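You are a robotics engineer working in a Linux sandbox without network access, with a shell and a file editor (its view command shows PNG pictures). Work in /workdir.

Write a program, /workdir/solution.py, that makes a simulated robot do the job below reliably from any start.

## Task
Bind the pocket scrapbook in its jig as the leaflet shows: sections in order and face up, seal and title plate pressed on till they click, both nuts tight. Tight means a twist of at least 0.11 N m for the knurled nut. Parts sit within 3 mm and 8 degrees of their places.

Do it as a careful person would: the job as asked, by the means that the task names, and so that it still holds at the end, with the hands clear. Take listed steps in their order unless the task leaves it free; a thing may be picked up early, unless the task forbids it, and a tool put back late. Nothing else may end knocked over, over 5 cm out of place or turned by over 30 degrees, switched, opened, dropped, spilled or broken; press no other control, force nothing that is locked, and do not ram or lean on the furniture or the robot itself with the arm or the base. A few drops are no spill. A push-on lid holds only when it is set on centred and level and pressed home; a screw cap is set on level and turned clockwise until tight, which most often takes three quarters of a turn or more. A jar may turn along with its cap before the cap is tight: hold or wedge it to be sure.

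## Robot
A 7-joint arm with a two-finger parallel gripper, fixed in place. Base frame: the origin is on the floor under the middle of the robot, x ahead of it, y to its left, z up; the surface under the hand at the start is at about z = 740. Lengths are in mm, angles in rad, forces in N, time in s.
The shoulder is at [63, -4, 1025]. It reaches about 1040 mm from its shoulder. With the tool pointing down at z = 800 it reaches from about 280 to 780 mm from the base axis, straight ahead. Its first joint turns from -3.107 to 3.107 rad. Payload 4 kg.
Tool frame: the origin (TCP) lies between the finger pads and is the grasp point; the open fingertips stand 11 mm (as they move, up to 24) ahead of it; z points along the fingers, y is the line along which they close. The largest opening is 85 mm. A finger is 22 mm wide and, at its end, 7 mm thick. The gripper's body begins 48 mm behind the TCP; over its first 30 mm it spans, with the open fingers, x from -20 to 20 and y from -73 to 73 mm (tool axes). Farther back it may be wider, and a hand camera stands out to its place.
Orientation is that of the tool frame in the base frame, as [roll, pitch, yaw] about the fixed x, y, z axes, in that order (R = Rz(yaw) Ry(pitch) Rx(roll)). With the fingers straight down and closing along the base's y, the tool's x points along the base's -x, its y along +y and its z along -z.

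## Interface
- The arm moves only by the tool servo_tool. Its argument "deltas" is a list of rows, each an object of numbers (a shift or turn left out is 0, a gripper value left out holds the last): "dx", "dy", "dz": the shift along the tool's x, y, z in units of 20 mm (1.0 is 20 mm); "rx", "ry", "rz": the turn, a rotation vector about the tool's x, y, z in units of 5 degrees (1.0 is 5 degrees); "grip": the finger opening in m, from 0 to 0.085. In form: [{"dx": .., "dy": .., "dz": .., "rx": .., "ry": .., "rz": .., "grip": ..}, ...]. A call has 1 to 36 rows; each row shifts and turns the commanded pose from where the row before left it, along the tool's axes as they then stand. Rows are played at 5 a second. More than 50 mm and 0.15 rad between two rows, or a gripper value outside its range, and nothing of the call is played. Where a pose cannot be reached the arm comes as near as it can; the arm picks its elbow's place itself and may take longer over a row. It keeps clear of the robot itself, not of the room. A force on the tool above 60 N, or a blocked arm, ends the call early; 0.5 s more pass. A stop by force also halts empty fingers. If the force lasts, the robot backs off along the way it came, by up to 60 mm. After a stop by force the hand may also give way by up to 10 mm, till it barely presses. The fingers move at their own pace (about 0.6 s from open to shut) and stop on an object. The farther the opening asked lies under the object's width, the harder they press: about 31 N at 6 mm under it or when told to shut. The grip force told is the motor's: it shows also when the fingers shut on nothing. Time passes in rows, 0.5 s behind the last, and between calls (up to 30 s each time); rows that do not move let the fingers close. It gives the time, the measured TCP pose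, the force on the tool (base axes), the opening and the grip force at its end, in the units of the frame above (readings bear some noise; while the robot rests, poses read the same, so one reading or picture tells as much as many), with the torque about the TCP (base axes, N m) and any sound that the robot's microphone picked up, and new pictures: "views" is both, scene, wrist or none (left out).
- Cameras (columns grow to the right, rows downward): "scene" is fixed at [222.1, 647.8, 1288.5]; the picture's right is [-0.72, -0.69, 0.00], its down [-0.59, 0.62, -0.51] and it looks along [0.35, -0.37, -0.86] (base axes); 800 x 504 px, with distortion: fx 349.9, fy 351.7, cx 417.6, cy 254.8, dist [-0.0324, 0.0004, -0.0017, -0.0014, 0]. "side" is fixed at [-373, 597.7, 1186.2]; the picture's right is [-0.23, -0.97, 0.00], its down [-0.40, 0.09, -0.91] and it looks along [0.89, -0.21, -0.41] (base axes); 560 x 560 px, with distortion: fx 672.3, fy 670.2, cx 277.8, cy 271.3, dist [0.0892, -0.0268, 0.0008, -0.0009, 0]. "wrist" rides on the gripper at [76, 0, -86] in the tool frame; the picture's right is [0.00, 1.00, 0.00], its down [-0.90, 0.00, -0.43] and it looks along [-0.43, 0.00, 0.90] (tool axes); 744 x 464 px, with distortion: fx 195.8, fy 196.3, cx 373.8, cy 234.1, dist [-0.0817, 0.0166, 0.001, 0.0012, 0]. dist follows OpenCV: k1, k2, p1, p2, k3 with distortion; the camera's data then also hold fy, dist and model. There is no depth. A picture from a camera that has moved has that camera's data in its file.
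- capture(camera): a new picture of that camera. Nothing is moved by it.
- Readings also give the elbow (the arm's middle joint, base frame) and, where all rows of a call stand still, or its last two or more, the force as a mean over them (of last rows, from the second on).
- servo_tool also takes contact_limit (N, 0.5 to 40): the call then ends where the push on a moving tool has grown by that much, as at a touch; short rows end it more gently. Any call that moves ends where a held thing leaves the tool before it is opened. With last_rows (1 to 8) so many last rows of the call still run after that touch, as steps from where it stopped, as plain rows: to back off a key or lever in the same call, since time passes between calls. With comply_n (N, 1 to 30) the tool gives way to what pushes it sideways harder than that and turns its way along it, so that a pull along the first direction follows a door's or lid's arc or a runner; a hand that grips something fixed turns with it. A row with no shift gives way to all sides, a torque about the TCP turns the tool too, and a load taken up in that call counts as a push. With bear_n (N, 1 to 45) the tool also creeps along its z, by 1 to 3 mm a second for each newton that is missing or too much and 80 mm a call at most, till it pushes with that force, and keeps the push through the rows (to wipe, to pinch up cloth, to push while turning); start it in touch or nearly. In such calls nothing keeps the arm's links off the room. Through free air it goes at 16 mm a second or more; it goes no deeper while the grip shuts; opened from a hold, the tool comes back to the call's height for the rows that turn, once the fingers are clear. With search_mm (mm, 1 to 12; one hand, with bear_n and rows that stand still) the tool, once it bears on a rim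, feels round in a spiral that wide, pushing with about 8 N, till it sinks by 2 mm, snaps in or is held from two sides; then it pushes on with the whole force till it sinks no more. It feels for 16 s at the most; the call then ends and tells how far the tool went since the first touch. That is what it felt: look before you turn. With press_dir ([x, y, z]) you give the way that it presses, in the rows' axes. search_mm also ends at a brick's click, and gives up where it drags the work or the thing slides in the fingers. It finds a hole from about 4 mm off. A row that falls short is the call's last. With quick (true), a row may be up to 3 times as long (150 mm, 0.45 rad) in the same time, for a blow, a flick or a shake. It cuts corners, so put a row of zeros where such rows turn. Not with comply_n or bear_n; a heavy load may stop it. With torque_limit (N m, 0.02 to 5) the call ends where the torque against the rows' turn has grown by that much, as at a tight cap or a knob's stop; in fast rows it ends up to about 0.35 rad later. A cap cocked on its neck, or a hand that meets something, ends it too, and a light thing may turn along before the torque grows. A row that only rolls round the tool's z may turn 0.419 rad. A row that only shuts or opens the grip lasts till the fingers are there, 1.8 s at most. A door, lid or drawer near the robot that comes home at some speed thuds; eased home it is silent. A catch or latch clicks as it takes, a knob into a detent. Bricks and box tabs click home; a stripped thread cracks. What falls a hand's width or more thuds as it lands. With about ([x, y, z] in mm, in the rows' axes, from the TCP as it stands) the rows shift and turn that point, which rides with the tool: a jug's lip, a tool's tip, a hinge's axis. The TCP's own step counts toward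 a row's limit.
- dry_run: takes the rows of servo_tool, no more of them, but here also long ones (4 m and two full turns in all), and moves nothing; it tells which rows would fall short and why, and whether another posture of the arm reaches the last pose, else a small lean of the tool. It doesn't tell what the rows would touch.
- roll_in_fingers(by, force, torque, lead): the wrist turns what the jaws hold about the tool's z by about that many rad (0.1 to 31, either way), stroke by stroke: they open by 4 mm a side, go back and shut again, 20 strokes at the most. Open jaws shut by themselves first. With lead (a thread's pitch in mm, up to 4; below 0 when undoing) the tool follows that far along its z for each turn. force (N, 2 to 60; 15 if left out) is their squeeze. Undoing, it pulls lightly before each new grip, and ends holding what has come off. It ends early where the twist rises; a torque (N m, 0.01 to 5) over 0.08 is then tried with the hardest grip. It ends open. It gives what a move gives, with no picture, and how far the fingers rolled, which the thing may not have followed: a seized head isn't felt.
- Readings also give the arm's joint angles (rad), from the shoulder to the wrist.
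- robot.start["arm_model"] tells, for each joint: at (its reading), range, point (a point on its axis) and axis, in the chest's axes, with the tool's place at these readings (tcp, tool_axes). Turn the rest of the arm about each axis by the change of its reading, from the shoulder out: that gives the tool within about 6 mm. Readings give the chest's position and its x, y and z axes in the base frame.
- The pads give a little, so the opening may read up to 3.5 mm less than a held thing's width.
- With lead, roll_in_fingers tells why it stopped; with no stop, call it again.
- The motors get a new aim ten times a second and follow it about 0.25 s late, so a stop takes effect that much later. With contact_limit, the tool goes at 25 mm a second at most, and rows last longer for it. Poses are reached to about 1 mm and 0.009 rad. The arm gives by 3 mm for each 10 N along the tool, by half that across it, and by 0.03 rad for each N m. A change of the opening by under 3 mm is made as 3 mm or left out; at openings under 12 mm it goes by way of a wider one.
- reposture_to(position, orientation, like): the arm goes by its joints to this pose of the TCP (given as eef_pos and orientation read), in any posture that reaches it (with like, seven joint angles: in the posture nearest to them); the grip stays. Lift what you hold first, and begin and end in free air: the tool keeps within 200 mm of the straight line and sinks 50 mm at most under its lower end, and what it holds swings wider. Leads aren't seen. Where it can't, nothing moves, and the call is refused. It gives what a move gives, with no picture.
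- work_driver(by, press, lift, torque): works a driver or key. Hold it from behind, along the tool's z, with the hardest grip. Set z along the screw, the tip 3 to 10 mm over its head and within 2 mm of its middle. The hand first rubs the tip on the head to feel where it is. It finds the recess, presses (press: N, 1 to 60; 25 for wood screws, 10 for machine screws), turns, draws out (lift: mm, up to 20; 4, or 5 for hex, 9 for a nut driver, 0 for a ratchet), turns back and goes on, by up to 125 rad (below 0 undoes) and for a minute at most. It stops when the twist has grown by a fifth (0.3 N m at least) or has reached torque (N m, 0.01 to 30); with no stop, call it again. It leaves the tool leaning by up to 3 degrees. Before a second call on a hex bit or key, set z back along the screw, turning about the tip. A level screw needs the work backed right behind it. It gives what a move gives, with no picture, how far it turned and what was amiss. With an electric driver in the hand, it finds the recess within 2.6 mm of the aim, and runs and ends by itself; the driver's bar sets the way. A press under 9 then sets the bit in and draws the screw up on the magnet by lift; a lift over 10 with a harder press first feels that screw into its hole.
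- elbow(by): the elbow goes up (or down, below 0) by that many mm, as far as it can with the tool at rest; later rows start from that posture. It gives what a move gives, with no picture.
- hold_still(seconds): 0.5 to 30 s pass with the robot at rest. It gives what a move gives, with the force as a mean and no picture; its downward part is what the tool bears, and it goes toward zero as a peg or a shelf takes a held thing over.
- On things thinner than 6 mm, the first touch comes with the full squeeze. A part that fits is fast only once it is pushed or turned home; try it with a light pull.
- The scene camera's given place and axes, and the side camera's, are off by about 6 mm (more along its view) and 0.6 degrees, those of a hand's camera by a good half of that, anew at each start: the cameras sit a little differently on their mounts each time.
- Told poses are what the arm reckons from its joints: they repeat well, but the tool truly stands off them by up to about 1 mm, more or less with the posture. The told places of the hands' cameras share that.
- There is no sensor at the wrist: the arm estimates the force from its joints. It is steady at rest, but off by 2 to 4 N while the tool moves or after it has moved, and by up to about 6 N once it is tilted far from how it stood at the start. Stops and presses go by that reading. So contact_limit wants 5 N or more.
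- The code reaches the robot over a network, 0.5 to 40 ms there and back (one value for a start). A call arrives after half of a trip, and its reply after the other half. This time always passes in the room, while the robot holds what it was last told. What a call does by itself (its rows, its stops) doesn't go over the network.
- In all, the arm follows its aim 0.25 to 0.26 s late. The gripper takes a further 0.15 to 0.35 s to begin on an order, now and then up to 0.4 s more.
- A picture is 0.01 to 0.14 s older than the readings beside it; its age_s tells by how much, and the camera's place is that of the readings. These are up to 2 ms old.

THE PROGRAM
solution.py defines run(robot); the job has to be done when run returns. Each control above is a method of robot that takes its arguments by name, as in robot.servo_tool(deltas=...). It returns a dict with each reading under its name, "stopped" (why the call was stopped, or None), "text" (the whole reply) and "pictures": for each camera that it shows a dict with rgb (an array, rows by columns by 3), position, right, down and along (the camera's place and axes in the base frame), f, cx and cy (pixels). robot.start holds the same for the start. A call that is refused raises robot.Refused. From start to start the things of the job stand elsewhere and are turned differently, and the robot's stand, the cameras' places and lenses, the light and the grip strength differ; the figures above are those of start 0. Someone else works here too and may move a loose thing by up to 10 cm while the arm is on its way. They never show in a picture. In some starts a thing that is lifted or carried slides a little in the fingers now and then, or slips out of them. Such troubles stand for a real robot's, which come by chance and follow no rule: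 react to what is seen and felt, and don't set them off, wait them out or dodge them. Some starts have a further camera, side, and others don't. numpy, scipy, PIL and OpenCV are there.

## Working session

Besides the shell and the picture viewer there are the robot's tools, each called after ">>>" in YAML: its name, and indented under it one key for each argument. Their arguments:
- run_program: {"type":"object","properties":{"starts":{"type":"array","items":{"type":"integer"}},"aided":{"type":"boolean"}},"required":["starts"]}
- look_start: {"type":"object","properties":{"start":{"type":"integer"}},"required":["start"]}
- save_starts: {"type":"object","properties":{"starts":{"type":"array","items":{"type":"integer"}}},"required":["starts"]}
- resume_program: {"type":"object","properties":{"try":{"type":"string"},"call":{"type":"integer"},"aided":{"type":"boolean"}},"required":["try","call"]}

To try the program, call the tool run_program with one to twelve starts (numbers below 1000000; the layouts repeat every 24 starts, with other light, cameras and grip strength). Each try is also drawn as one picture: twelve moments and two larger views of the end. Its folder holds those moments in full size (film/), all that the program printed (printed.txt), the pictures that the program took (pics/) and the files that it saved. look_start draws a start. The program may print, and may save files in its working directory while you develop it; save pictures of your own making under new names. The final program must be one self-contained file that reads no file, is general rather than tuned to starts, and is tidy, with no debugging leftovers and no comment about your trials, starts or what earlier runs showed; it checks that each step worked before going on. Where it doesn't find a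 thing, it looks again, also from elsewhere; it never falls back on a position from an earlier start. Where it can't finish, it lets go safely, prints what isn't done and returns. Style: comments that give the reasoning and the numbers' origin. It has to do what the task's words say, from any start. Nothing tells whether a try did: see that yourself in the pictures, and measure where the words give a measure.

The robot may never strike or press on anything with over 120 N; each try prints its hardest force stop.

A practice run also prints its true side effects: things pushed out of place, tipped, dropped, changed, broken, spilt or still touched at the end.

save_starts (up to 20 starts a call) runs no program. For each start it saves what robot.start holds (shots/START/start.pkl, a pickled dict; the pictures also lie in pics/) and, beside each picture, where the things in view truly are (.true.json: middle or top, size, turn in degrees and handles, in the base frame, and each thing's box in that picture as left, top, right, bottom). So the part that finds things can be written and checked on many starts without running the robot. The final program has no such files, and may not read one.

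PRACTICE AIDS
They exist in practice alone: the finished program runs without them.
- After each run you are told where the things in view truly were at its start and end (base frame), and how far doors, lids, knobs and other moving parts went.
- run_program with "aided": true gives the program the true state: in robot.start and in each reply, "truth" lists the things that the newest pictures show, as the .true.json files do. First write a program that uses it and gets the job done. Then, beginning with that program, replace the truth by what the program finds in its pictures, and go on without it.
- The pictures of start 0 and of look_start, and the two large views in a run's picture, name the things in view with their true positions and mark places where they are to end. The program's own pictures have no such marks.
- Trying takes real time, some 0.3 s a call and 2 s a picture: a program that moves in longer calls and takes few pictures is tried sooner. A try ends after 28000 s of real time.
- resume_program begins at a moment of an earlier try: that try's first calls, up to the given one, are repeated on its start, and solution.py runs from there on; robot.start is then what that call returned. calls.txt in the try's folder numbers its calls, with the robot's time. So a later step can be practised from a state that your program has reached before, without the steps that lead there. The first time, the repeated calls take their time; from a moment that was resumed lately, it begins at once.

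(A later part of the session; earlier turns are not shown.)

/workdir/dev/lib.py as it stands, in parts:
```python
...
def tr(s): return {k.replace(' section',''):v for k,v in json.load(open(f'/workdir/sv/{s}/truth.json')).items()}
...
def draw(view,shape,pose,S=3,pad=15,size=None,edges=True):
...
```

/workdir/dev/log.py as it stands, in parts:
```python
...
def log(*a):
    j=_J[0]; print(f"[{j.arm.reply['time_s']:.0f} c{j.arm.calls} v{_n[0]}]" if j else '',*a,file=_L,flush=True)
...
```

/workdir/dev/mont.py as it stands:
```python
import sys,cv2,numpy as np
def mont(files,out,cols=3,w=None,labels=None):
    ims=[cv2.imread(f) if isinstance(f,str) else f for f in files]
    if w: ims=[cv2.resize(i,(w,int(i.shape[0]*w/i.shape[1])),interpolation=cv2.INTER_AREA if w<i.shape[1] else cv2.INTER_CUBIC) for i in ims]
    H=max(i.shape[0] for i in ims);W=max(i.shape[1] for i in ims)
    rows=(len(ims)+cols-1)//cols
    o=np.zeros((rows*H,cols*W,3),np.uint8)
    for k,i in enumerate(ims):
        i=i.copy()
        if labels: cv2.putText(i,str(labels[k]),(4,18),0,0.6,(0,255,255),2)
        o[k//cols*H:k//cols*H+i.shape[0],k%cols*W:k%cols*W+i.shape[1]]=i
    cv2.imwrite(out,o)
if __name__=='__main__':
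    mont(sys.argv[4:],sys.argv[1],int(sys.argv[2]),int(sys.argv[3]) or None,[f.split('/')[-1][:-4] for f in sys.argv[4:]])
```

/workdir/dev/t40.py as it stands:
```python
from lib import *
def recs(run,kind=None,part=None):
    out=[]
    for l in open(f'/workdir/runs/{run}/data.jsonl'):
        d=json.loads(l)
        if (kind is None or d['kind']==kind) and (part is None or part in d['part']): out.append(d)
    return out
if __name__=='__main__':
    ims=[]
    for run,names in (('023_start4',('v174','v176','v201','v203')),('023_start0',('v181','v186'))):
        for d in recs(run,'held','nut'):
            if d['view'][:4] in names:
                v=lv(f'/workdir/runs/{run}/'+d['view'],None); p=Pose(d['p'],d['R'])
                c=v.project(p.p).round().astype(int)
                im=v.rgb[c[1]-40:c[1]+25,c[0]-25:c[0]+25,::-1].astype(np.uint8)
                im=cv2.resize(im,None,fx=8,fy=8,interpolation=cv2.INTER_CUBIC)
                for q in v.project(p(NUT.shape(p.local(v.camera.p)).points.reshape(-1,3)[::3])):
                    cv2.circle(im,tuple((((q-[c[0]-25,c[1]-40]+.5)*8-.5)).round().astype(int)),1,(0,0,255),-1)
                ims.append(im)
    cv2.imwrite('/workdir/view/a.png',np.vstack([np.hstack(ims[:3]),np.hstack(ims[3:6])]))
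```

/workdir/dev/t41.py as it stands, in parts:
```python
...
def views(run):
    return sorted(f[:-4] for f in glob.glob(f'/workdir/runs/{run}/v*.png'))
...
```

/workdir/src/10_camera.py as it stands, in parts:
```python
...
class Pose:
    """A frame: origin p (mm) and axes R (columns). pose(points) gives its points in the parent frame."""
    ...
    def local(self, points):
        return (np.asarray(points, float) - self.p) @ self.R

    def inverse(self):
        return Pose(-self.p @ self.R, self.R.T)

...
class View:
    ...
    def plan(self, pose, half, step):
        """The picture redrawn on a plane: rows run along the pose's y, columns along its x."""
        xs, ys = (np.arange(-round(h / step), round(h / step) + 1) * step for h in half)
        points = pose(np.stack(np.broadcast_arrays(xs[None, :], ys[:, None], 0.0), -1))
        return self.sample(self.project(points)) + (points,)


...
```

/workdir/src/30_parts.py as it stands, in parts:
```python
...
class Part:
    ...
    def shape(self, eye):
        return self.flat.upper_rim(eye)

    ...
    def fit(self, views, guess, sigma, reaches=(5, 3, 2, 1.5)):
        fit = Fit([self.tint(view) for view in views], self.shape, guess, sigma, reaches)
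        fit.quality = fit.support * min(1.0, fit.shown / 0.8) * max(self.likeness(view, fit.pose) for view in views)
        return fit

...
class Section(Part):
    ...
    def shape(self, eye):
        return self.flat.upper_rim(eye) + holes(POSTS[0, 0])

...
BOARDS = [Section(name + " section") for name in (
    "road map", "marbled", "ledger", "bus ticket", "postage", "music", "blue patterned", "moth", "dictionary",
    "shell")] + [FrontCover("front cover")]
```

```bash
cd /workdir; cat > dev/t42.py <<'E'
from t41 import *
# slide of a held board between its first hold picture and later ones, by registering its face
def face(v,pose,part):
    rgb,seen,pts=v.plan(pose,(part.half[0]-2,part.half[1]-2),0.6)
    g=np.log(np.maximum(rgb.mean(-1),0)+20).astype(np.float32); m=cv2.erode(seen.astype(np.uint8),np.ones((7,7),np.uint8))
    return (cv2.GaussianBlur(g,(0,0),0.8)-cv2.GaussianBlur(g,(0,0),3)),m
for s in map(int,sys.argv[1:]):
    run=f'023_start{s}'; R=recs(run,'held'); vs=views(run); names={b.name:b for b in BOARDS}
    first=None
    for d in R:
        if d['part'] not in names: continue
        k=int(d['view'][1:4]); part=names[d['part']]
        v=lv(f'/workdir/runs/{run}/'+d['view'],None); p=Pose(d['p'],d['R'])
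        if 'close_in' in vs[k-1]: first=(v,v.tool.inverse()@p); continue
        v0,h=first; a,m=face(v0,v0.tool@h,part); b,m2=face(v,v.tool@h,part)
        W=np.eye(2,3,dtype=np.float32)
        try: cc,W=cv2.findTransformECC(a*m,b*m,W,cv2.MOTION_AFFINE,(3,50,1e-4),m,1)
        except cv2.error: cc=0
        c=np.array([a.shape[1]/2,a.shape[0]/2]); sh=(W[:,:2]@c+W[:,2]-c)*0.6
        along=np.array([0,1,0]); sig=np.r_[1,4,1.0,0.015,0.05,0.03]
        A=part.fit([v],v.tool@h,(0.3,0.5,0.3,0.003,0.003,0.003),(1.5,)); B=part.fit([v],v.tool@h,sig,(8,5,3,2,1.5)); C=part.fit([v],v.tool@h,sig,(2,1.5))
        f=lambda F:f"{(v.tool@h).local(F.pose.p)} s{F.support:.2f}"
        print(s,d['view'][:4],part.name[:6],f'cc {cc:.2f}',sh.round(2),f'sc {(np.linalg.det(W[:,:2])**.5-1)*110:.1f}','A',f'{A.support:.2f}','C',f(C),'B',f(B))
E
cd dev; python t42.py 0 4 7 2
```

```text
0 v035 road m cc 0.92 [0.06 0.05] sc -0.3 A 0.81 C [-0.06 -0.7  -0.53] s0.85 B [-0.11 -0.66 -0.43] s0.91
0 v042 marble cc 0.96 [0.35 0.5 ] sc -0.3 A 0.77 C [ 0.12  0.31 -0.13] s0.85 B [0.85 2.22 2.47] s0.85
0 v044 marble cc 0.00 [0. 0.] sc 0.0 A 0.40 C [-0.46 -0.36 -0.35] s0.49 B [1.45 2.8  1.91] s0.77
0 v060 marble cc 0.97 [ 0.17 -0.02] sc 0.3 A 0.79 C [0.2  0.26 0.91] s0.84 B [0.2  0.22 0.9 ] s0.85
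0 v067 ledger cc 0.83 [ 0.18 -0.02] sc 0.5 A 0.81 C [ 0.21 -0.08 -0.04] s0.82 B [0.53 0.43 2.57] s0.81
0 v069 ledger cc 0.89 [0.05 0.13] sc -0.5 A 0.83 C [-0.    0.45  0.13] s0.86 B [0.58 1.21 3.6 ] s0.76
0 v071 ledger cc 0.83 [ 0.01 -0.13] sc -1.9 A 0.46 C [-0.11  0.16  0.69] s0.72 B [-0.13 -1.35  0.08] s0.92
0 v078 bus ti cc 0.97 [-0.24  0.02] sc 0.3 A 0.82 C [-0.19  0.06  0.69] s0.85 B [0.12 0.9  2.14] s0.84
0 v088 postag cc 0.94 [0.04 0.35] sc -0.1 A 0.81 C [ 0.06 -0.41 -0.38] s0.83 B [0.39 0.16 1.68] s0.81
0 v095 music  cc 0.95 [ 0.12 -0.08] sc -0.2 A 0.89 C [ 0.04 -0.43  0.04] s0.94 B [0.59 0.99 1.61] s0.87
0 v102 blue p cc 0.95 [-0.16 -0.24] sc -0.3 A 0.81 C [-0.02  0.15  0.02] s0.82 B [0.36 0.61 2.24] s0.83
0 v104 blue p cc 0.95 [-0.03 -0.05] sc -0.7 A 0.82 C [ 0.13  0.11 -0.5 ] s0.87 B [-0.11 -0.86 -0.55] s0.95
0 v106 blue p cc 0.91 [-0.45 -0.04] sc -1.2 A 0.71 C [-0.36  0.53  0.23] s0.81 B [-0.63 -0.72  0.04] s0.91
0 v113 moth s cc 0.92 [0.28 0.01] sc -0.1 A 0.93 C [0.31 0.32 0.52] s0.95 B [0.72 1.33 2.7 ] s0.84
0 v115 moth s cc 0.85 [ 0.16 -0.28] sc -0.4 A 0.72 C [ 0.12 -0.24  0.72] s0.93 B [0.64 1.35 4.09] s0.82
0 v117 moth s cc 0.83 [ 0.35 -0.18] sc -2.1 A 0.43 C [ 0.25 -0.41  0.58] s0.92 B [ 0.25 -0.41  0.6 ] s0.93
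0 v124 dictio cc 0.91 [-0.45  0.25] sc 0.1 A 0.82 C [-0.47  0.59  0.24] s0.88 B [-0.46  0.07 -0.05] s0.89
0 v131 shell  cc 0.88 [0.17 0.04] sc -0.2 A 0.92 C [ 0.08 -0.33 -0.04] s0.93 B [0.64 1.24 3.03] s0.86
0 v138 front  cc 0.90 [-0.11  0.15] sc -0.1 A 0.80 C [0.03 0.44 0.93] s0.88 B [-0.09  3.47  1.43] s0.78
0 v140 front  cc 0.92 [-0.33  0.44] sc 0.0 A 0.71 C [-0.19  1.09  1.36] s0.85 B [-0.16  1.31  1.44] s0.85
4 v038 road m cc 0.91 [-0.02 -0.15] sc 0.4 A 0.76 C [-0.11 -0.41 -0.56] s0.78 B [0.19 0.32 1.07] s0.81
4 v045 marble cc 0.00 [0. 0.] sc 0.0 A 0.23 C [ 0.21 -0.35 -1.44] s0.40 B [ 1.08  2.28 -1.53] s0.66
4 v051 marble cc 0.97 [-0.13  1.14] sc -1.5 A 0.44 C [-0.12  0.26 -1.6 ] s0.81 B [0.37 0.85 0.17] s0.80
4 v058 ledger cc 0.69 [ 0.24 -0.31] sc 0.4 A 0.82 C [ 0.15 -0.96 -1.26] s0.91 B [ 0.44 -0.24  0.23] s0.88
4 v066 bus ti cc 0.95 [ 0.25 -0.12] sc -0.2 A 0.83 C [ 0.25 -0.24 -0.31] s0.84 B [0.65 0.62 1.51] s0.78
4 v076 postag cc 0.90 [ 0.21 -0.25] sc 0.3 A 0.83 C [ 0.19 -0.6  -0.71] s0.84 B [ 0.2  -0.6  -0.71] s0.83
4 v083 music  cc 0.94 [0.15 0.2 ] sc -0.1 A 0.78 C [0.32 0.3  0.26] s0.84 B [0.32 0.32 0.28] s0.84
4 v090 blue p cc 0.93 [-0.49 -0.1 ] sc 0.3 A 0.76 C [-0.33 -0.47 -0.75] s0.83 B [-0.41  0.54 -0.37] s0.80
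4 v097 moth s cc 0.90 [-0.1  0.1] sc -0.5 A 0.77 C [-0.22 -0.39 -0.65] s0.78 B [-0.01  0.18  0.55] s0.81
4 v107 dictio cc 0.82 [-0.1  -0.91] sc 0.5 A 0.79 C [-0.12 -1.05 -0.41] s0.82 B [ 0.14 -0.37  1.04] s0.83
4 v114 shell  cc 0.00 [0. 0.] sc 0.0 A 0.31 C [0.49 0.38 0.24] s0.47 B [ 0.2   0.59 -3.26] s0.84
4 v121 front  cc 0.89 [ 0.05 -0.12] sc 0.0 A 0.69 C [0.06 0.14 0.31] s0.74 B [0.1  0.29 0.54] s0.76
7 v035 road m cc 0.00 [2.23 1.69] sc -2.0 A 0.73 C [ 0.35  0.25 -0.93] s0.84 B [-0.03  0.27 -0.28] s0.79
7 v042 marble cc 0.00 [-3.29  1.39] sc -0.0 A 0.36 C [-0.08  1.07  0.26] s0.59 B [ 0.21  0.54 -3.31] s0.88
7 v044 marble cc 0.00 [5.63 3.94] sc -3.7 A 0.46 C [0.01 0.59 0.33] s0.54 B [ 0.68 -0.62 -1.14] s0.74
7 v051 ledger cc 0.83 [-0.11 -0.57] sc 0.1 A 0.88 C [-0.15 -0.84 -0.24] s0.89 B [ 0.27 -0.2   1.33] s0.85
7 v058 bus ti cc 0.00 [13.71 22.44] sc nan A 0.50 C [-0.17  0.14 -0.2 ] s0.60 B [ 1.45  2.2  -0.  ] s0.75
7 v060 bus ti cc 0.00 [ 8.05 -5.62] sc 6.8 A 0.40 C [-0.61 -0.71 -0.97] s0.61 B [ 0.32 -0.14 -3.43] s0.92
7 v070 postag cc 0.00 [-36.48  -2.9 ] sc nan A 0.28 C [ 0.82  0.05 -1.14] s0.45 B [ 0.61  1.06 -1.61] s0.73
7 v082 postag cc 0.96 [0.16 0.06] sc -0.3 A 0.88 C [ 0.17 -0.11 -0.42] s0.88 B [1.06 2.13 2.71] s0.76
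7 v084 postag cc 0.95 [0.13 0.07] sc -0.9 A 0.78 C [ 0.03 -0.09  0.14] s0.84 B [ 0.23  0.09 -0.1 ] s0.91
7 v086 postag cc 0.85 [ 0.03 -0.08] sc -2.9 A 0.39 C [-0.05  0.02 -0.07] s0.54 B [-0.14 -0.69 -0.17] s0.89
7 v088 postag cc 0.85 [-0.43  0.03] sc -2.9 A 0.38 C [-0.22 -1.1  -1.66] s0.69 B [-0.48 -0.38 -0.2 ] s0.89
7 v095 music  cc 0.93 [0.21 0.28] sc -0.1 A 0.90 C [ 0.09  0.14 -0.  ] s0.90 B [ 0.09  0.14 -0.  ] s0.90
7 v102 blue p cc 0.93 [ 0.14 -0.14] sc 0.2 A 0.93 C [0.17 0.06 0.15] s0.95 B [0.17 0.06 0.15] s0.95
7 v109 moth s cc 0.84 [ 0.44 -0.66] sc 0.1 A 0.82 C [ 0.51 -0.03  0.52] s0.89 B [ 0.46 -0.36  0.27] s0.82
7 v111 moth s cc 0.85 [ 0.12 -0.22] sc -0.8 A 0.67 C [ 0.17 -0.2   0.03] s0.90 B [ 0.18 -0.17  0.06] s0.91
7 v113 moth s cc 0.81 [ 0.31 -0.52] sc -1.3 A 0.47 C [-0.11  0.17  1.17] s0.56 B [ 0.32 -0.43  0.21] s0.89
7 v115 moth s cc 0.75 [ 0.24 -0.78] sc -2.4 A 0.36 C [ 0.28 -0.06  0.34] s0.58 B [ 0.36 -0.76  0.37] s0.93
7 v117 moth s cc 0.70 [ 0.22 -0.7 ] sc -2.4 A 0.39 C [-0.04  0.41  1.66] s0.73 B [ 0.33 -0.91  0.08] s0.95
7 v119 moth s cc 0.72 [ 0.29 -0.31] sc -2.4 A 0.40 C [ 0.39 -0.26 -0.11] s0.64 B [ 0.42 -0.53  0.04] s0.92
7 v126 dictio cc 0.80 [-0.15 -0.17] sc 0.3 A 0.91 C [-0.03 -0.05 -0.27] s0.92 B [-0.36 -0.07  0.21] s0.84
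7 v133 shell  cc 0.86 [0.34 0.32] sc -0.8 A 0.92 C [ 0.41  0.17 -0.02] s0.96 B [ 0.39  0.13 -0.11] s0.87
7 v141 front  cc 0.89 [ 0.15 -0.05] sc -0.5 A 0.74 C [0.31 0.28 0.87] s0.86 B [0.33 0.3  0.9 ] s0.86
2 v042 road m cc 0.72 [-0.26 -0.02] sc -0.2 A 0.89 C [-0.4  -0.24 -0.24] s0.91 B [-0.13  0.82 -0.08] s0.89
2 v049 marble cc 0.96 [ 0.28 -0.3 ] sc 0.1 A 0.73 C [-0.01 -1.09 -0.54] s0.82 B [0.45 0.44 0.54] s0.80
2 v056 ledger cc 0.80 [ 0.19 -0.11] sc 0.5 A 0.87 C [0.34 0.11 0.02] s0.88 B [0.33 0.11 0.02] s0.88
2 v063 bus ti cc 0.00 [-2.99  5.39] sc -44.4 A 0.38 C [0.57 0.45 0.2 ] s0.54 B [ 0.27  0.27 -2.85] s0.92
2 v080 postag cc 0.98 [-0.22  0.13] sc -0.4 A 0.79 C [ 0.11  0.02 -0.26] s0.83 B [0.61 1.32 2.23] s0.73
2 v082 postag cc 0.95 [-0.3  -0.06] sc -1.2 A 0.68 C [-0.37 -0.61 -0.45] s0.82 B [-0.03  0.58 -0.27] s0.78
2 v086 postag cc 0.86 [-0.42 -0.42] sc -2.6 A 0.41 C [-0.12  0.31 -0.18] s0.66 B [-0.26  0.8   0.23] s0.67
2 v093 music  cc 0.97 [ 0.08 -0.34] sc 0.1 A 0.86 C [ 0.08 -0.48 -0.03] s0.90 B [ 0.08 -0.48 -0.04] s0.90
2 v100 blue p cc 0.96 [0.17 0.02] sc -0.4 A 0.86 C [ 0.23 -0.34 -0.52] s0.86 B [ 0.3  -0.31 -0.47] s0.87
2 v107 moth s cc 0.93 [0.27 0.28] sc -0.4 A 0.95 C [ 0.31  0.04 -0.2 ] s0.94 B [ 0.31  0.03 -0.2 ] s0.94
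2 v120 dictio cc 0.97 [-0.25  0.06] sc -0.2 A 0.87 C [-0.16  0.02 -0.11] s0.85 B [-0.16  0.04 -0.09] s0.85
2 v127 shell  cc 0.89 [ 0.16 -0.18] sc -0.1 A 0.81 C [ 0.19 -0.19  0.03] s0.82 B [ 0.19 -0.22  0.03] s0.82
2 v134 front  cc 0.89 [0.63 0.17] sc 0.1 A 0.69 C [ 0.21 -0.71 -0.55] s0.74 B [ 0.37 -0.09  0.86] s0.78/workdir/dev/t42.py:23: RuntimeWarning: invalid value encountered in scalar power
  print(s,d['view'][:4],part.name[:6],f'cc {cc:.2f}',sh.round(2),f'sc {(np.linalg.det(W[:,:2])**.5-1)*110:.1f}','A',f'{A.support:.2f}','C',f(C),'B',f(B))
```

```bash
cd /workdir; cat > dev/t43.py <<'E'
from t41 import *
ims=[]
names={b.name:b for b in BOARDS}
for run,ks in (('023_start0',('v111','v113')),('023_start7',('v082','v058'))):
  for d in recs(run,'held'):
    if d['view'][:4] in ks:
        v=lv(f'/workdir/runs/{run}/'+d['view'],None); p=Pose(d['p'],d['R']); part=names[d['part']]
        ims.append(draw(v,part.shape,p,size=(640,560),pad=25))
H=max(i.shape[0] for i in ims);W=max(i.shape[1] for i in ims)
ims=[np.pad(i,((0,H-i.shape[0]),(0,W-i.shape[1]),(0,0))) for i in ims]
ims+=[0*ims[0]]*(4-len(ims))
cv2.imwrite('/workdir/view/a.png',np.vstack([np.hstack(ims[:2]),np.hstack(ims[2:4])]))
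E
cd dev; python t43.py
```

```text
(no output)
```

View /workdir/view/a.png

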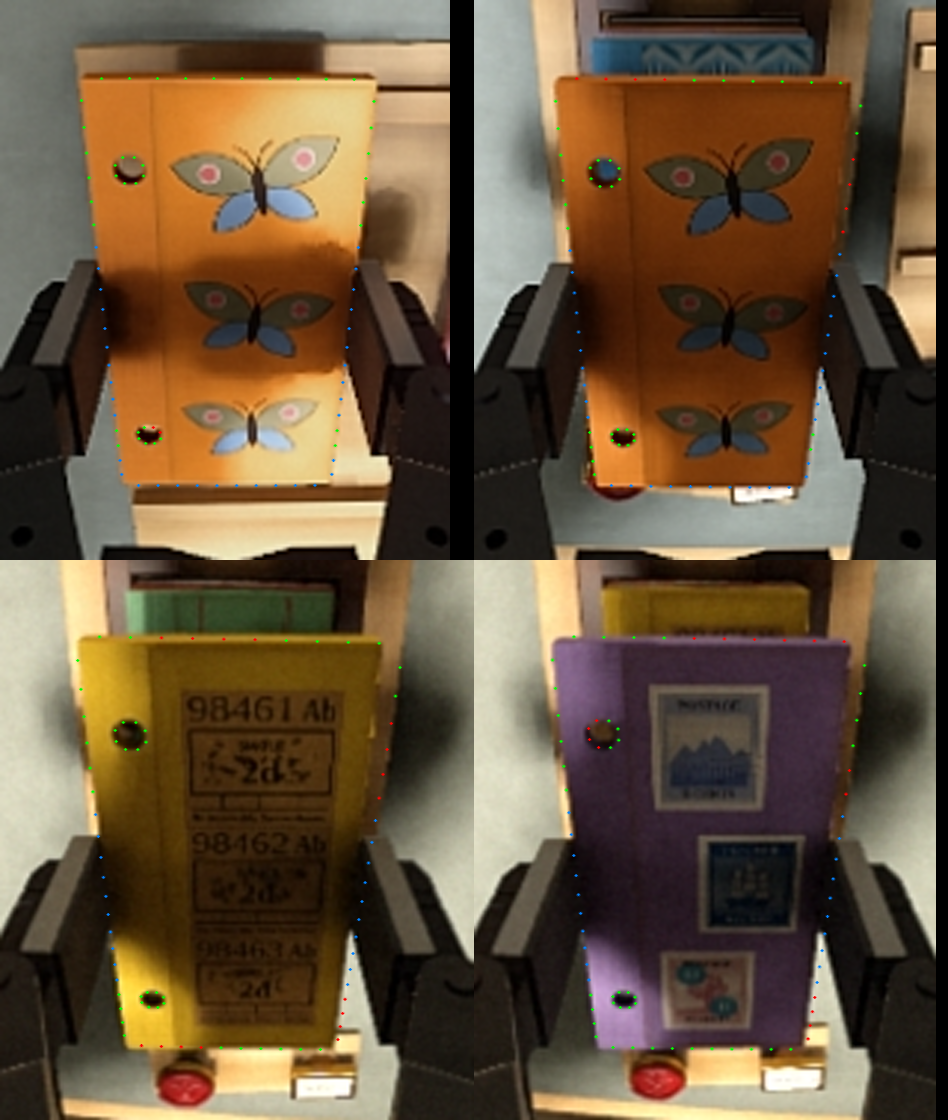

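```bash
cd /workdir; cat > dev/t44.py <<'E'
from t41 import *
ims=[]
for f in (glob.glob('/workdir/runs/023_start0/v111*.png')[0],glob.glob('/workdir/runs/023_start0/v186*.png')[0],glob.glob('/workdir/runs/023_start7/v013*.png')[0],glob.glob('/workdir/runs/023_start4/v017*.png')[0]):
    v=lv(f[:-4],None); im=(np.clip(v.rgb[...,::-1]/255,0,1)**0.6*255).astype(np.uint8).copy()
    im=cv2.resize(im,None,fx=2,fy=2,interpolation=cv2.INTER_CUBIC)
    c,_=cv2.findContours(cv2.resize(1-v.clear,None,fx=2,fy=2),cv2.RETR_LIST,cv2.CHAIN_APPROX_NONE); cv2.drawContours(im,c,-1,(0,0,255),1)
    ims.append(im[380:900,400:1100]); print(v.opening)
cv2.imwrite('/workdir/view/a.png',np.vstack([np.hstack(ims[:2]),np.hstack(ims[2:4])]))
E
cd dev; python t44.py
```

```text
54.0
16.0
74.4
0.0
```

View /workdir/view/a.png

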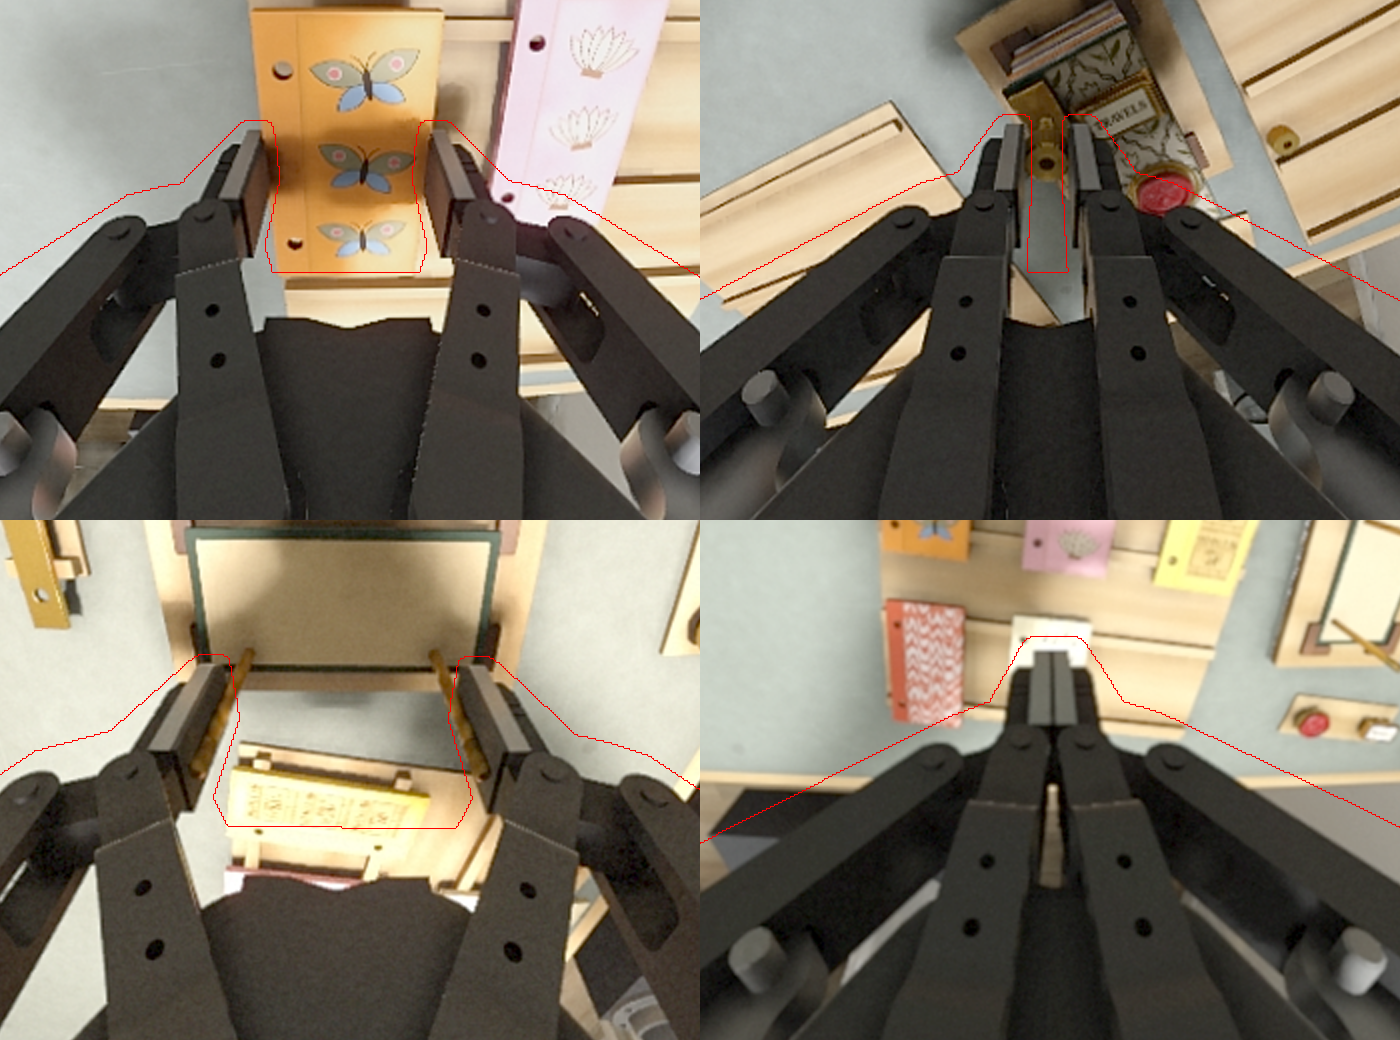

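```bash
cd /workdir; echo "--7"; awk '/== press_on seal/{f=1} f' runs/023_start7/log.txt | head -34 | cut -c1-150; echo "--1";  awk '/== press_on title/{f=1} f' runs/023_start1/log.txt | head -52 | cut -c1-150
```

```text
--7
[725 c503 v153] == press_on seal cpu 50
[728 c505 v154]   note seal [('(-21.7,-172.3,758.6 y-1.6 t0.5)', 0.87)]
[734 c507 v155]   note seal [('(-21.2,-173.4,759.9 y10.8 t0.0)', 0.87)]
[735 c509 v156]   note seal [('(-20.0,-173.4,765.1 y-84.0 t0.1)', 0.87)]
[739 c511 v157]   note seal [('(-23.3,-169.0,772.4 y92.0 t0.3)', 0.87)]
[741 c513 v158]   note seal []
[741 c513 v158]   FORGET seal (-23.3,-169.0,772.4 y92.0 t0.3)
[743 c515 v159]   note seal [('(-22.6,-173.1,757.2 y1.7 t0.2)', 0.87)]
[747 c517 v160]   note seal [('(-20.6,-173.4,763.2 y142.5 t0.3)', 0.87)]
[750 c519 v161]   note seal [('(-20.3,-174.7,766.4 y58.2 t0.2)', 0.87)]
[754 c521 v162]   note seal [('(-18.3,-169.4,774.0 y118.1 t0.1)', 0.87)]
[757 c523 v163]   note seal [('(-25.2,-169.2,775.0 y-121.1 t0.1)', 0.87)]
[760 c525 v164]   note seal [('(-20.5,-169.8,770.5 y84.2 t0.4)', 0.87)]
[762 c527 v165]   note seal []
[762 c527 v165]   FORGET seal (-20.5,-169.8,770.5 y84.2 t0.4)
[762 c527 v165] SETBACK found no way to take the seal
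[765 c530 v166]   note seal [('(-22.6,-173.0,758.5 y4.2 t0.4)', 0.84)]
[770 c532 v167]   note seal [('(-21.0,-173.3,762.6 y13.0 t0.3)', 0.84)]
[771 c534 v168]   note seal [('(-20.0,-173.7,765.7 y108.8 t0.4)', 0.84)]
[775 c536 v169]   note seal [('(-23.2,-171.7,763.6 y7.1 t0.3)', 0.85)]
[780 c538 v170]   note seal [('(-20.5,-173.4,764.5 y12.1 t0.4)', 0.85)]
[781 c540 v171]   measure q 0.59 (-21.4,-173.7,758.1 y5.7 t0.0) from (-20.5,-173.4,764.5 y12.1 t0.4)
[782 c541 v171]  grasp seal (-21.4,-173.7,758.1 y5.7 t0.0) side 0 cost 0.0 lean [0. 0.] roll -38 doubt 3.0 w 0.1
[786 c544 v171]   grip 18 27.6 [0.3, -1.4, 0.9]
[787 c546 v172]   hold [1.16 0.18 0.73] [-0.05 -0.08 -0.95] sup 0.7 op 27.6
[789 c548 v173]   book (-0.1,0.0,757.9 y0.4 t0.0)
[795 c550 v174]   hold [1.96 0.18 0.84] [-0.03 -0.08 -0.28] sup 0.64 op 27.2
[798 c552 v174]   feel press_on True above goal 4.8 side [ 0.4  -0.02] F [-0.9, -1.0, -0.3]
[799 c553 v174]   bear 12 833.8 [-2.4, -2.8, 11.4] False
[801 c554 v174] HEARD ['heard: snap'] [-3.5, -5.5, 22.9]
[801 c554 v174]   bear 22 831.6 [-3.5, -5.5, 22.9] True
[802 c555 v174]   bear 3 833.4 [0.5, 0.1, 4.0] True
[806 c560 v176] == thread brass strip cpu 56
[810 c562 v177]   note brass strip [('(30.3,128.3,752.8 y88.3 t0.2)', 0.92)]
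--1
[517 c372 v118] == press_on title plate cpu 42
[519 c374 v119]   note title plate [('(46.1,-169.9,745.9 y-10.0 t0.8)', 0.85)]
[525 c376 v120]   note title plate [('(46.6,-165.4,759.6 y-4.3 t1.1)', 0.85)]
[527 c378 v121]   note title plate [('(47.9,-165.6,765.7 y-7.1 t1.0)', 0.85)]
[528 c380 v122]   note title plate [('(44.8,-165.5,757.1 y-8.5 t0.5)', 0.85)]
[530 c382 v123]   note title plate [('(47.2,-165.3,763.3 y-6.2 t0.6)', 0.85)]
[532 c384 v124]   note title plate [('(47.6,-165.9,763.7 y-5.3 t0.5)', 0.85)]
[534 c386 v125]   measure q 0.79 (44.4,-165.6,755.8 y-9.6 t0.0) from (47.6,-165.9,763.7 y-5.3 t0.5)
[534 c387 v125]  grasp title plate (44.4,-165.6,755.8 y-9.6 t0.0) side 0 cost 0.0 lean [-0.  0.] roll -46 doubt 3.1 w 0.1
[538 c390 v125]   grip 8 8.0 [-0.1, 0.8, 5.2]
[540 c391 v125]   grip 28 28.2 [-0.3, 1.6, 0.4]
[547 c394 v126]   note title plate [('(46.4,-161.6,752.0 y-8.9 t0.5)', 0.85)]
[549 c396 v127]   measure q 0.8 (48.0,-161.7,751.7 y-9.4 t0.7) from (46.4,-161.6,752.0 y-8.9 t0.5)
[550 c397 v127]  grasp title plate (48.0,-161.7,751.7 y-9.4 t0.7) side 180 cost 0.0 lean [-0.  0.] roll 134 doubt 3.1 w 0.1
[553 c400 v127]   grip 8 17.9 [-0.4, 1.1, 2.3]
[555 c402 v128]   hold [ 0.74 -0.    0.63] [ 0.2  -0.16  0.27] sup 0.71 op 17.9
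[557 c404 v129]   book (-1.1,0.3,758.3 y0.1 t0.0)
[563 c406 v130]   hold [ 0.33 -0.    1.15] [ 0.19 -0.22  0.83] sup 0.84 op 17.9
[566 c408 v130]   feel press_on True above goal 2.9 side [-0.05 -0.31] F [-0.3, 2.2, 2.1]
[567 c409 v130]   bear 12 831.9 [-0.4, -0.3, 11.3] False
[569 c410 v130]   bear 22 831.0 [-0.3, -2.8, 21.4] False
[570 c411 v130]   bear 30 830.4 [-1.7, -5.4, 30.1] False
[578 c416 v132]   book (-1.3,0.8,757.7 y-0.1 t0.0)
[578 c416 v132]  REFIND BOOK
[583 c420 v134]   book (-2.3,0.6,759.0 y-0.1 t0.0)
[583 c420 v134]  REFIND BOOK
[588 c424 v136]   book (-2.1,0.5,758.7 y-0.1 t0.0)
[588 c424 v136]  REFIND BOOK
[588 c424 v136] SETBACK the book is not in sight
[596 c427 v136]   feel set_aside True above goal 2.5 side [-0.6   0.07] F [-1.4, 0.6, 1.0]
[599 c429 v136]  set aside at (120.6,31.1,748.0 y3.5 t0.0)
[605 c431 v137]   note title plate [('(116.2,29.9,744.4 y1.6 t0.5)', 0.89)]
[606 c433 v138]   measure q 0.83 (116.9,30.2,748.1 y1.9 t0.0) from (116.2,29.9,744.4 y1.6 t0.5)
[608 c434 v138]  grasp title plate (116.9,30.2,748.1 y1.9 t0.0) side 0 cost 0.0 lean [0. 0.] roll -44 doubt 2.1 w 0.1
[611 c437 v138]   grip 8 17.9 [0.6, 2.3, 2.1]
[612 c439 v139]   hold [-1.98  0.   -0.91] [-0.32  0.02 -0.36] sup 0.97 op 17.9
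[617 c441 v140]   book (-1.4,1.2,758.1 y-0.2 t0.0)
[622 c443 v141]   hold [-2.11  0.01 -1.  ] [-0.32  0.01 -0.19] sup 0.99 op 17.9
[625 c445 v141]   feel press_on False above goal 2.2 side [0.04 0.62] F [-0.1, 0.9, 4.7]
[626 c446 v141]   bear 12 833.5 [-0.6, -0.3, 10.1] False
[628 c447 v141] HEARD ['heard: snap'] [-2.4, -3.6, 22.2]
[628 c447 v141]   bear 22 831.3 [-2.4, -3.6, 22.2] True
[629 c448 v141]   bear 3 832.8 [-0.6, -0.3, 4.7] True
[633 c453 v143] == press_on seal cpu 51
[636 c455 v144]   note seal [('(-18.0,-148.9,765.6 y-20.9 t0.5)', 0.86)]
[642 c457 v145]   note seal [('(-16.2,-155.0,770.0 y-38.5 t0.0)', 0.86)]
[644 c459 v146]   note seal [('(-16.2,-156.1,772.8 y63.1 t0.1)', 0.87)]
[648 c461 v147]   note seal [('(-15.3,-150.6,773.2 y12.4 t0.2)', 0.87)]
[651 c463 v148]   note seal [('(-15.6,-153.8,769.1 y-21.3 t0.4)', 0.88)]
[653 c465 v149]   note seal [('(-16.5,-155.3,768.3 y-14.0 t0.1)', 0.88)]
[655 c467 v150]   note seal [('(-15.3,-155.6,772.2 y-4.7 t0.4)', 0.88)]
[657 c469 v151]   note seal [('(-15.9,-154.7,770.3 y157.2 t0.3)', 0.88)]
```

```bash
cd /workdir; echo "--7 nut"; awk '/== screw_on/{f=1} f' runs/023_start7/log.txt | head -14 | cut -c1-170; echo "--2";  awk '/== press_on title/{f=1} f' runs/023_start2/log.txt | head -24 | cut -c1-170; echo "--29"; head -24 runs/023_start29/log.txt | cut -c1-150
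```

```text
--7 nut
[871 c602 v188] == screw_on cpu 63
[873 c604 v189]   note nut [('(-248.8,220.9,748.9 y-6.2 t2.1)', 0.83), ('(-237.4,216.4,759.5 y-6.2 t1.8)', 0.71)]
[879 c606 v190]   note nut [('(-247.7,221.4,748.3 y-6.2 t0.3)', 0.93)]
[880 c608 v191]   measure q 0.83 (-249.2,220.2,753.4 y-6.2 t0.0) from (-247.7,221.4,748.3 y-6.2 t0.3)
[891 c611 v191]  grasp nut (-249.2,220.2,753.4 y-6.2 t0.0) side 300 cost 3.0 lean [ 0. -3.] roll -148 doubt 1.4 w 0.1
[895 c614 v191]   grip 6 14.8 [-0.6, -0.8, -1.2]
[896 c616 v192]   hold [ 0.63 -1.29  0.03] [-0.1  -0.02 -0.01] sup 0.88 op 14.8
[902 c618 v192]   feel set_aside True above goal 5.8 side [-0.19  0.03] F [-0.5, -0.9, -1.0]
[904 c620 v192]  set aside at (-310.9,44.6,753.5 y33.8 t0.1)
[908 c622 v193]   note nut [('(-312.9,44.1,746.5 y-6.2 t0.4)', 0.94)]
[910 c624 v194]   note nut [('(-312.6,43.3,743.3 y-6.2 t0.2)', 0.96)]
[911 c626 v195]   measure q 0.72 (-312.8,42.1,738.7 y-6.2 t0.3) from (-312.6,43.3,743.3 y-6.2 t0.2)
[912 c627 v195]  grasp nut (-312.8,42.1,738.7 y-6.2 t0.3) side 90 cost 0.0 lean [-0.  0.] roll -1 doubt 0.8 w 0.1
[914 c629 v195]   feel take True above goal 14.0 side [-0.52  0.18] F [-0.3, -1.6, -0.8]
--2
[675 c458 v139] == press_on title plate cpu 53
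[677 c460 v140]   note title plate [('(33.6,-175.6,755.0 y-12.1 t1.2)', 0.84)]
[684 c462 v141]   note title plate [('(36.7,-177.2,764.4 y-11.9 t0.8)', 0.84)]
[686 c464 v142]   note title plate []
[686 c464 v142]   FORGET title plate (36.7,-177.2,764.4 y-11.9 t0.8)
[690 c466 v143]   note title plate []
[693 c468 v144]   note title plate [('(33.8,-175.7,754.8 y-12.2 t1.0)', 0.84)]
[699 c470 v145]   note title plate [('(37.5,-175.3,766.4 y-9.1 t1.1)', 0.84)]
[701 c472 v146]   note title plate [('(38.7,-176.9,771.4 y-12.9 t0.1)', 0.84)]
[703 c474 v147]   measure q 0.81 (33.9,-174.9,756.1 y-12.4 t0.0) from (38.7,-176.9,771.4 y-12.9 t0.1)
[704 c475 v147]  grasp title plate (33.9,-174.9,756.1 y-12.4 t0.0) side 0 cost 0.0 lean [-0.  0.] roll -49 doubt 3.1 w 0.1
[708 c478 v147]   grip 8 8.0 [-1.9, 1.9, 4.8]
[710 c479 v147]   grip 28 28.0 [-1.0, 0.9, 0.4]
[717 c482 v148]   note title plate [('(36.8,-162.4,753.4 y-14.7 t0.6)', 0.83)]
[717 c482 v148]   FORGET title plate (33.9,-174.9,756.1 y-12.4 t0.0)
[719 c484 v149]   note title plate [('(37.6,-160.7,750.7 y-7.3 t0.2)', 0.83)]
[725 c486 v150]   note title plate []
[725 c486 v150]   FORGET title plate (37.6,-160.7,750.7 y-7.3 t0.2)
[730 c488 v151]   note title plate [('(36.9,-161.4,751.3 y-15.3 t0.3)', 0.85)]
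[735 c490 v152]   note title plate []
[735 c490 v152]   FORGET title plate (36.9,-161.4,751.3 y-15.3 t0.3)
[740 c492 v153]   note title plate [('(37.0,-161.5,748.3 y-15.4 t0.2)', 0.96)]
[745 c494 v154]   note title plate [('(36.9,-160.8,748.3 y-22.6 t0.2)', 0.96)]
[747 c496 v155]   note title plate []
--29
[0 c0 v0] == find_jig cpu 0
[30 c16 v8]   book (-1.0,-0.4,758.0 y-1.6 t0.1)
[30 c16 v8] cal True [387.64 444.72 758.  ] 2.38 [-1.08  4.61  7.59 -0.12  0.23  0.12]
[30 c16 v8] == lay_back_cover cpu 6
[34 c18 v9]   note back cover []
[42 c20 v10]   note back cover [('(8.9,164.0,762.2 y-91.0 t11.0)', 0.63)]
[50 c22 v11]   note back cover [('(16.2,165.0,758.5 y-92.5 t18.1)', 0.63)]
[52 c24 v12]   note back cover [('(16.4,165.1,758.3 y-91.9 t17.7)', 0.64)]
[54 c26 v13]   measure q 0.62 (17.0,165.1,758.6 y-91.6 t14.7) from (16.4,165.1,758.3 y-91.9 t17.7)
[55 c27 v13]  grasp back cover (17.0,165.1,758.6 y-91.6 t14.7) side 180 cost 6.0 lean [0. 6.] roll 29 doubt 7.3 w 0.1
[60 c30 v13]   grip 65 74.3 [-0.9, -1.7, 2.8]
[61 c32 v14]   hold [ 0.39 -0.3  -0.7 ] [-0.39 -0.2   0.21] sup 0.74 op 74.3
[71 c37 v16]   book (-36.9,-118.7,758.1 y10.7 t0.0)
[71 c37 v16]  REFIND BOOK
[77 c41 v18]   book (17.9,-68.7,758.0 y-4.3 t0.0)
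[77 c41 v18]  REFIND BOOK
[82 c45 v20]   book (29.2,-65.5,757.0 y3.3 t0.0)
[82 c45 v20]  REFIND BOOK
[82 c45 v20] SETBACK the book is not in sight
[84 c46 v20] SETBACK found no free place for the back cover
[84 c47 v20] SETBACK found no free place for the back cover
[86 c48 v20] SETBACK found no free place for the back cover
[88 c50 v21]   book (29.3,-65.3,756.8 y3.5 t0.0)
[90 c52 v22] SETBACK the back cover sits askew in the fingers
```

```bash
cd /workdir; awk '/== new/{f=1} f' runs/023_start29/log.txt | head -14 | cut -c1-330; awk '/== thread music/{f=1} f' runs/023_start29/log.txt | head -8 | cut -c1-150; python - <<'E'
import sys; sys.path.insert(0,'dev')
from lib import *
print({k:np.round(v['centre']) for k,v in tr(5).items() if 'music' in k})
E
ls runs/023_start29 | grep -E "survey.*png" | head -20 | tr '\n' ' '
```

```text
[118 c78 v30] == new cpu 23
[162 c108 v45]    road map section (234.4,22.8,757.0 y-8.4 t0.9) q 0.79 doubt 10.2 next 28.9 rival 16.7
[162 c108 v45]    marbled section (-360.6,-59.5,751.9 y2.3 t0.8) q 0.76 doubt 15.0 next 40.9 rival 26.9
[162 c108 v45]    ledger section (219.5,-116.4,756.0 y-4.2 t0.6) q 0.88 doubt 12.3 next 33.9 rival 23.6
[162 c108 v45]    bus ticket section (-187.3,84.3,755.3 y0.2 t0.7) q 0.65 doubt 13.7 next 43.7 rival 16.4
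[162 c108 v45]    postage section (322.1,12.7,755.8 y-8.0 t0.9) q 0.91 doubt 6.2 next 54.7 rival 21.9
[162 c108 v45]    music section NONE
[162 c108 v45]    blue patterned section (147.1,31.6,756.9 y-3.9 t1.5) q 0.57 doubt 21.0 next 21.9 rival 37.9
[162 c108 v45]    moth section (-272.2,-57.5,756.8 y2.2 t0.6) q 0.81 doubt 16.9 next 16.4 rival 26.0
[162 c108 v45]    dictionary section (307.2,-126.3,755.7 y-8.2 t0.5) q 0.93 doubt 5.0 next 16.7 rival 25.0
[162 c108 v45]    shell section (-275.2,82.5,756.8 y2.2 t1.0) q 0.81 doubt 13.6 next 23.9 rival 17.3
[162 c108 v45]    front cover (132.1,-106.3,755.2 y-6.0 t1.3) q 0.82 doubt 12.9 next 23.8 rival 28.3
[162 c108 v45]    tracks 13 bare 32 false [('(-312.9,80.8,750.0 y-178.7 t6.0)', 0.55, 25), ('(285.7,18.4,755.5 y171.5 t1.2)', 0.6, 27), ('(-362.8,80.2,755.7 y0.1 t0.9)', 0.66, 22)]
[162 c108 v45] == thread road map section cpu 33
[361 c252 v87] == thread music section cpu 42
[399 c266 v94]  DRAG music section (93.7,-100.4,757.6 y173.5 t0.8)
[449 c284 v103] SETBACK the music section is not in sight
[495 c301 v111] SETBACK the music section is not in sight
[543 c318 v119] SETBACK the music section is not in sight
[586 c333 v126]   FORGET music section (175.2,-174.7,748.6 y-91.9 t2.3)
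[630 c351 v135] SETBACK the music section is not in sight
[683 c372 v145]   FORGET music section (-52.1,-162.7,755.2 y-91.8 t3.0)
{'music': array([118., 377., 753.])}
v030_survey_boards.png v031_survey_boards.png v032_survey_boards.png v033_survey_boards.png 
```

```bash
cd /workdir; python - <<'E'
import cv2,glob,numpy as np
fs=sorted(glob.glob('runs/023_start29/v0[34]*.png'))
print([f[-22:] for f in fs])
ims=[cv2.imread(fs[k]) for k in (0,1,13,14)]
cv2.imwrite('view/a.png',np.vstack([np.hstack(ims[:2]),np.hstack(ims[2:])]))
E
```

```text
['v030_survey_boards.png', 'v031_survey_boards.png', 'v032_survey_boards.png', 'v033_survey_boards.png', '/v034_look_closely.png', '/v035_look_closely.png', '/v036_look_closely.png', '/v037_look_closely.png', '/v038_look_closely.png', '/v039_look_closely.png', '/v040_look_closely.png', '/v041_look_closely.png', '/v042_look_closely.png', '/v043_look_closely.png', '/v044_look_closely.png', 'rt29/v045_close_in.png', 'rt29/v046_close_in.png', '29/v047_check_hold.png', 'rt29/v048_approach.png', '29/v049_check_hold.png']
```

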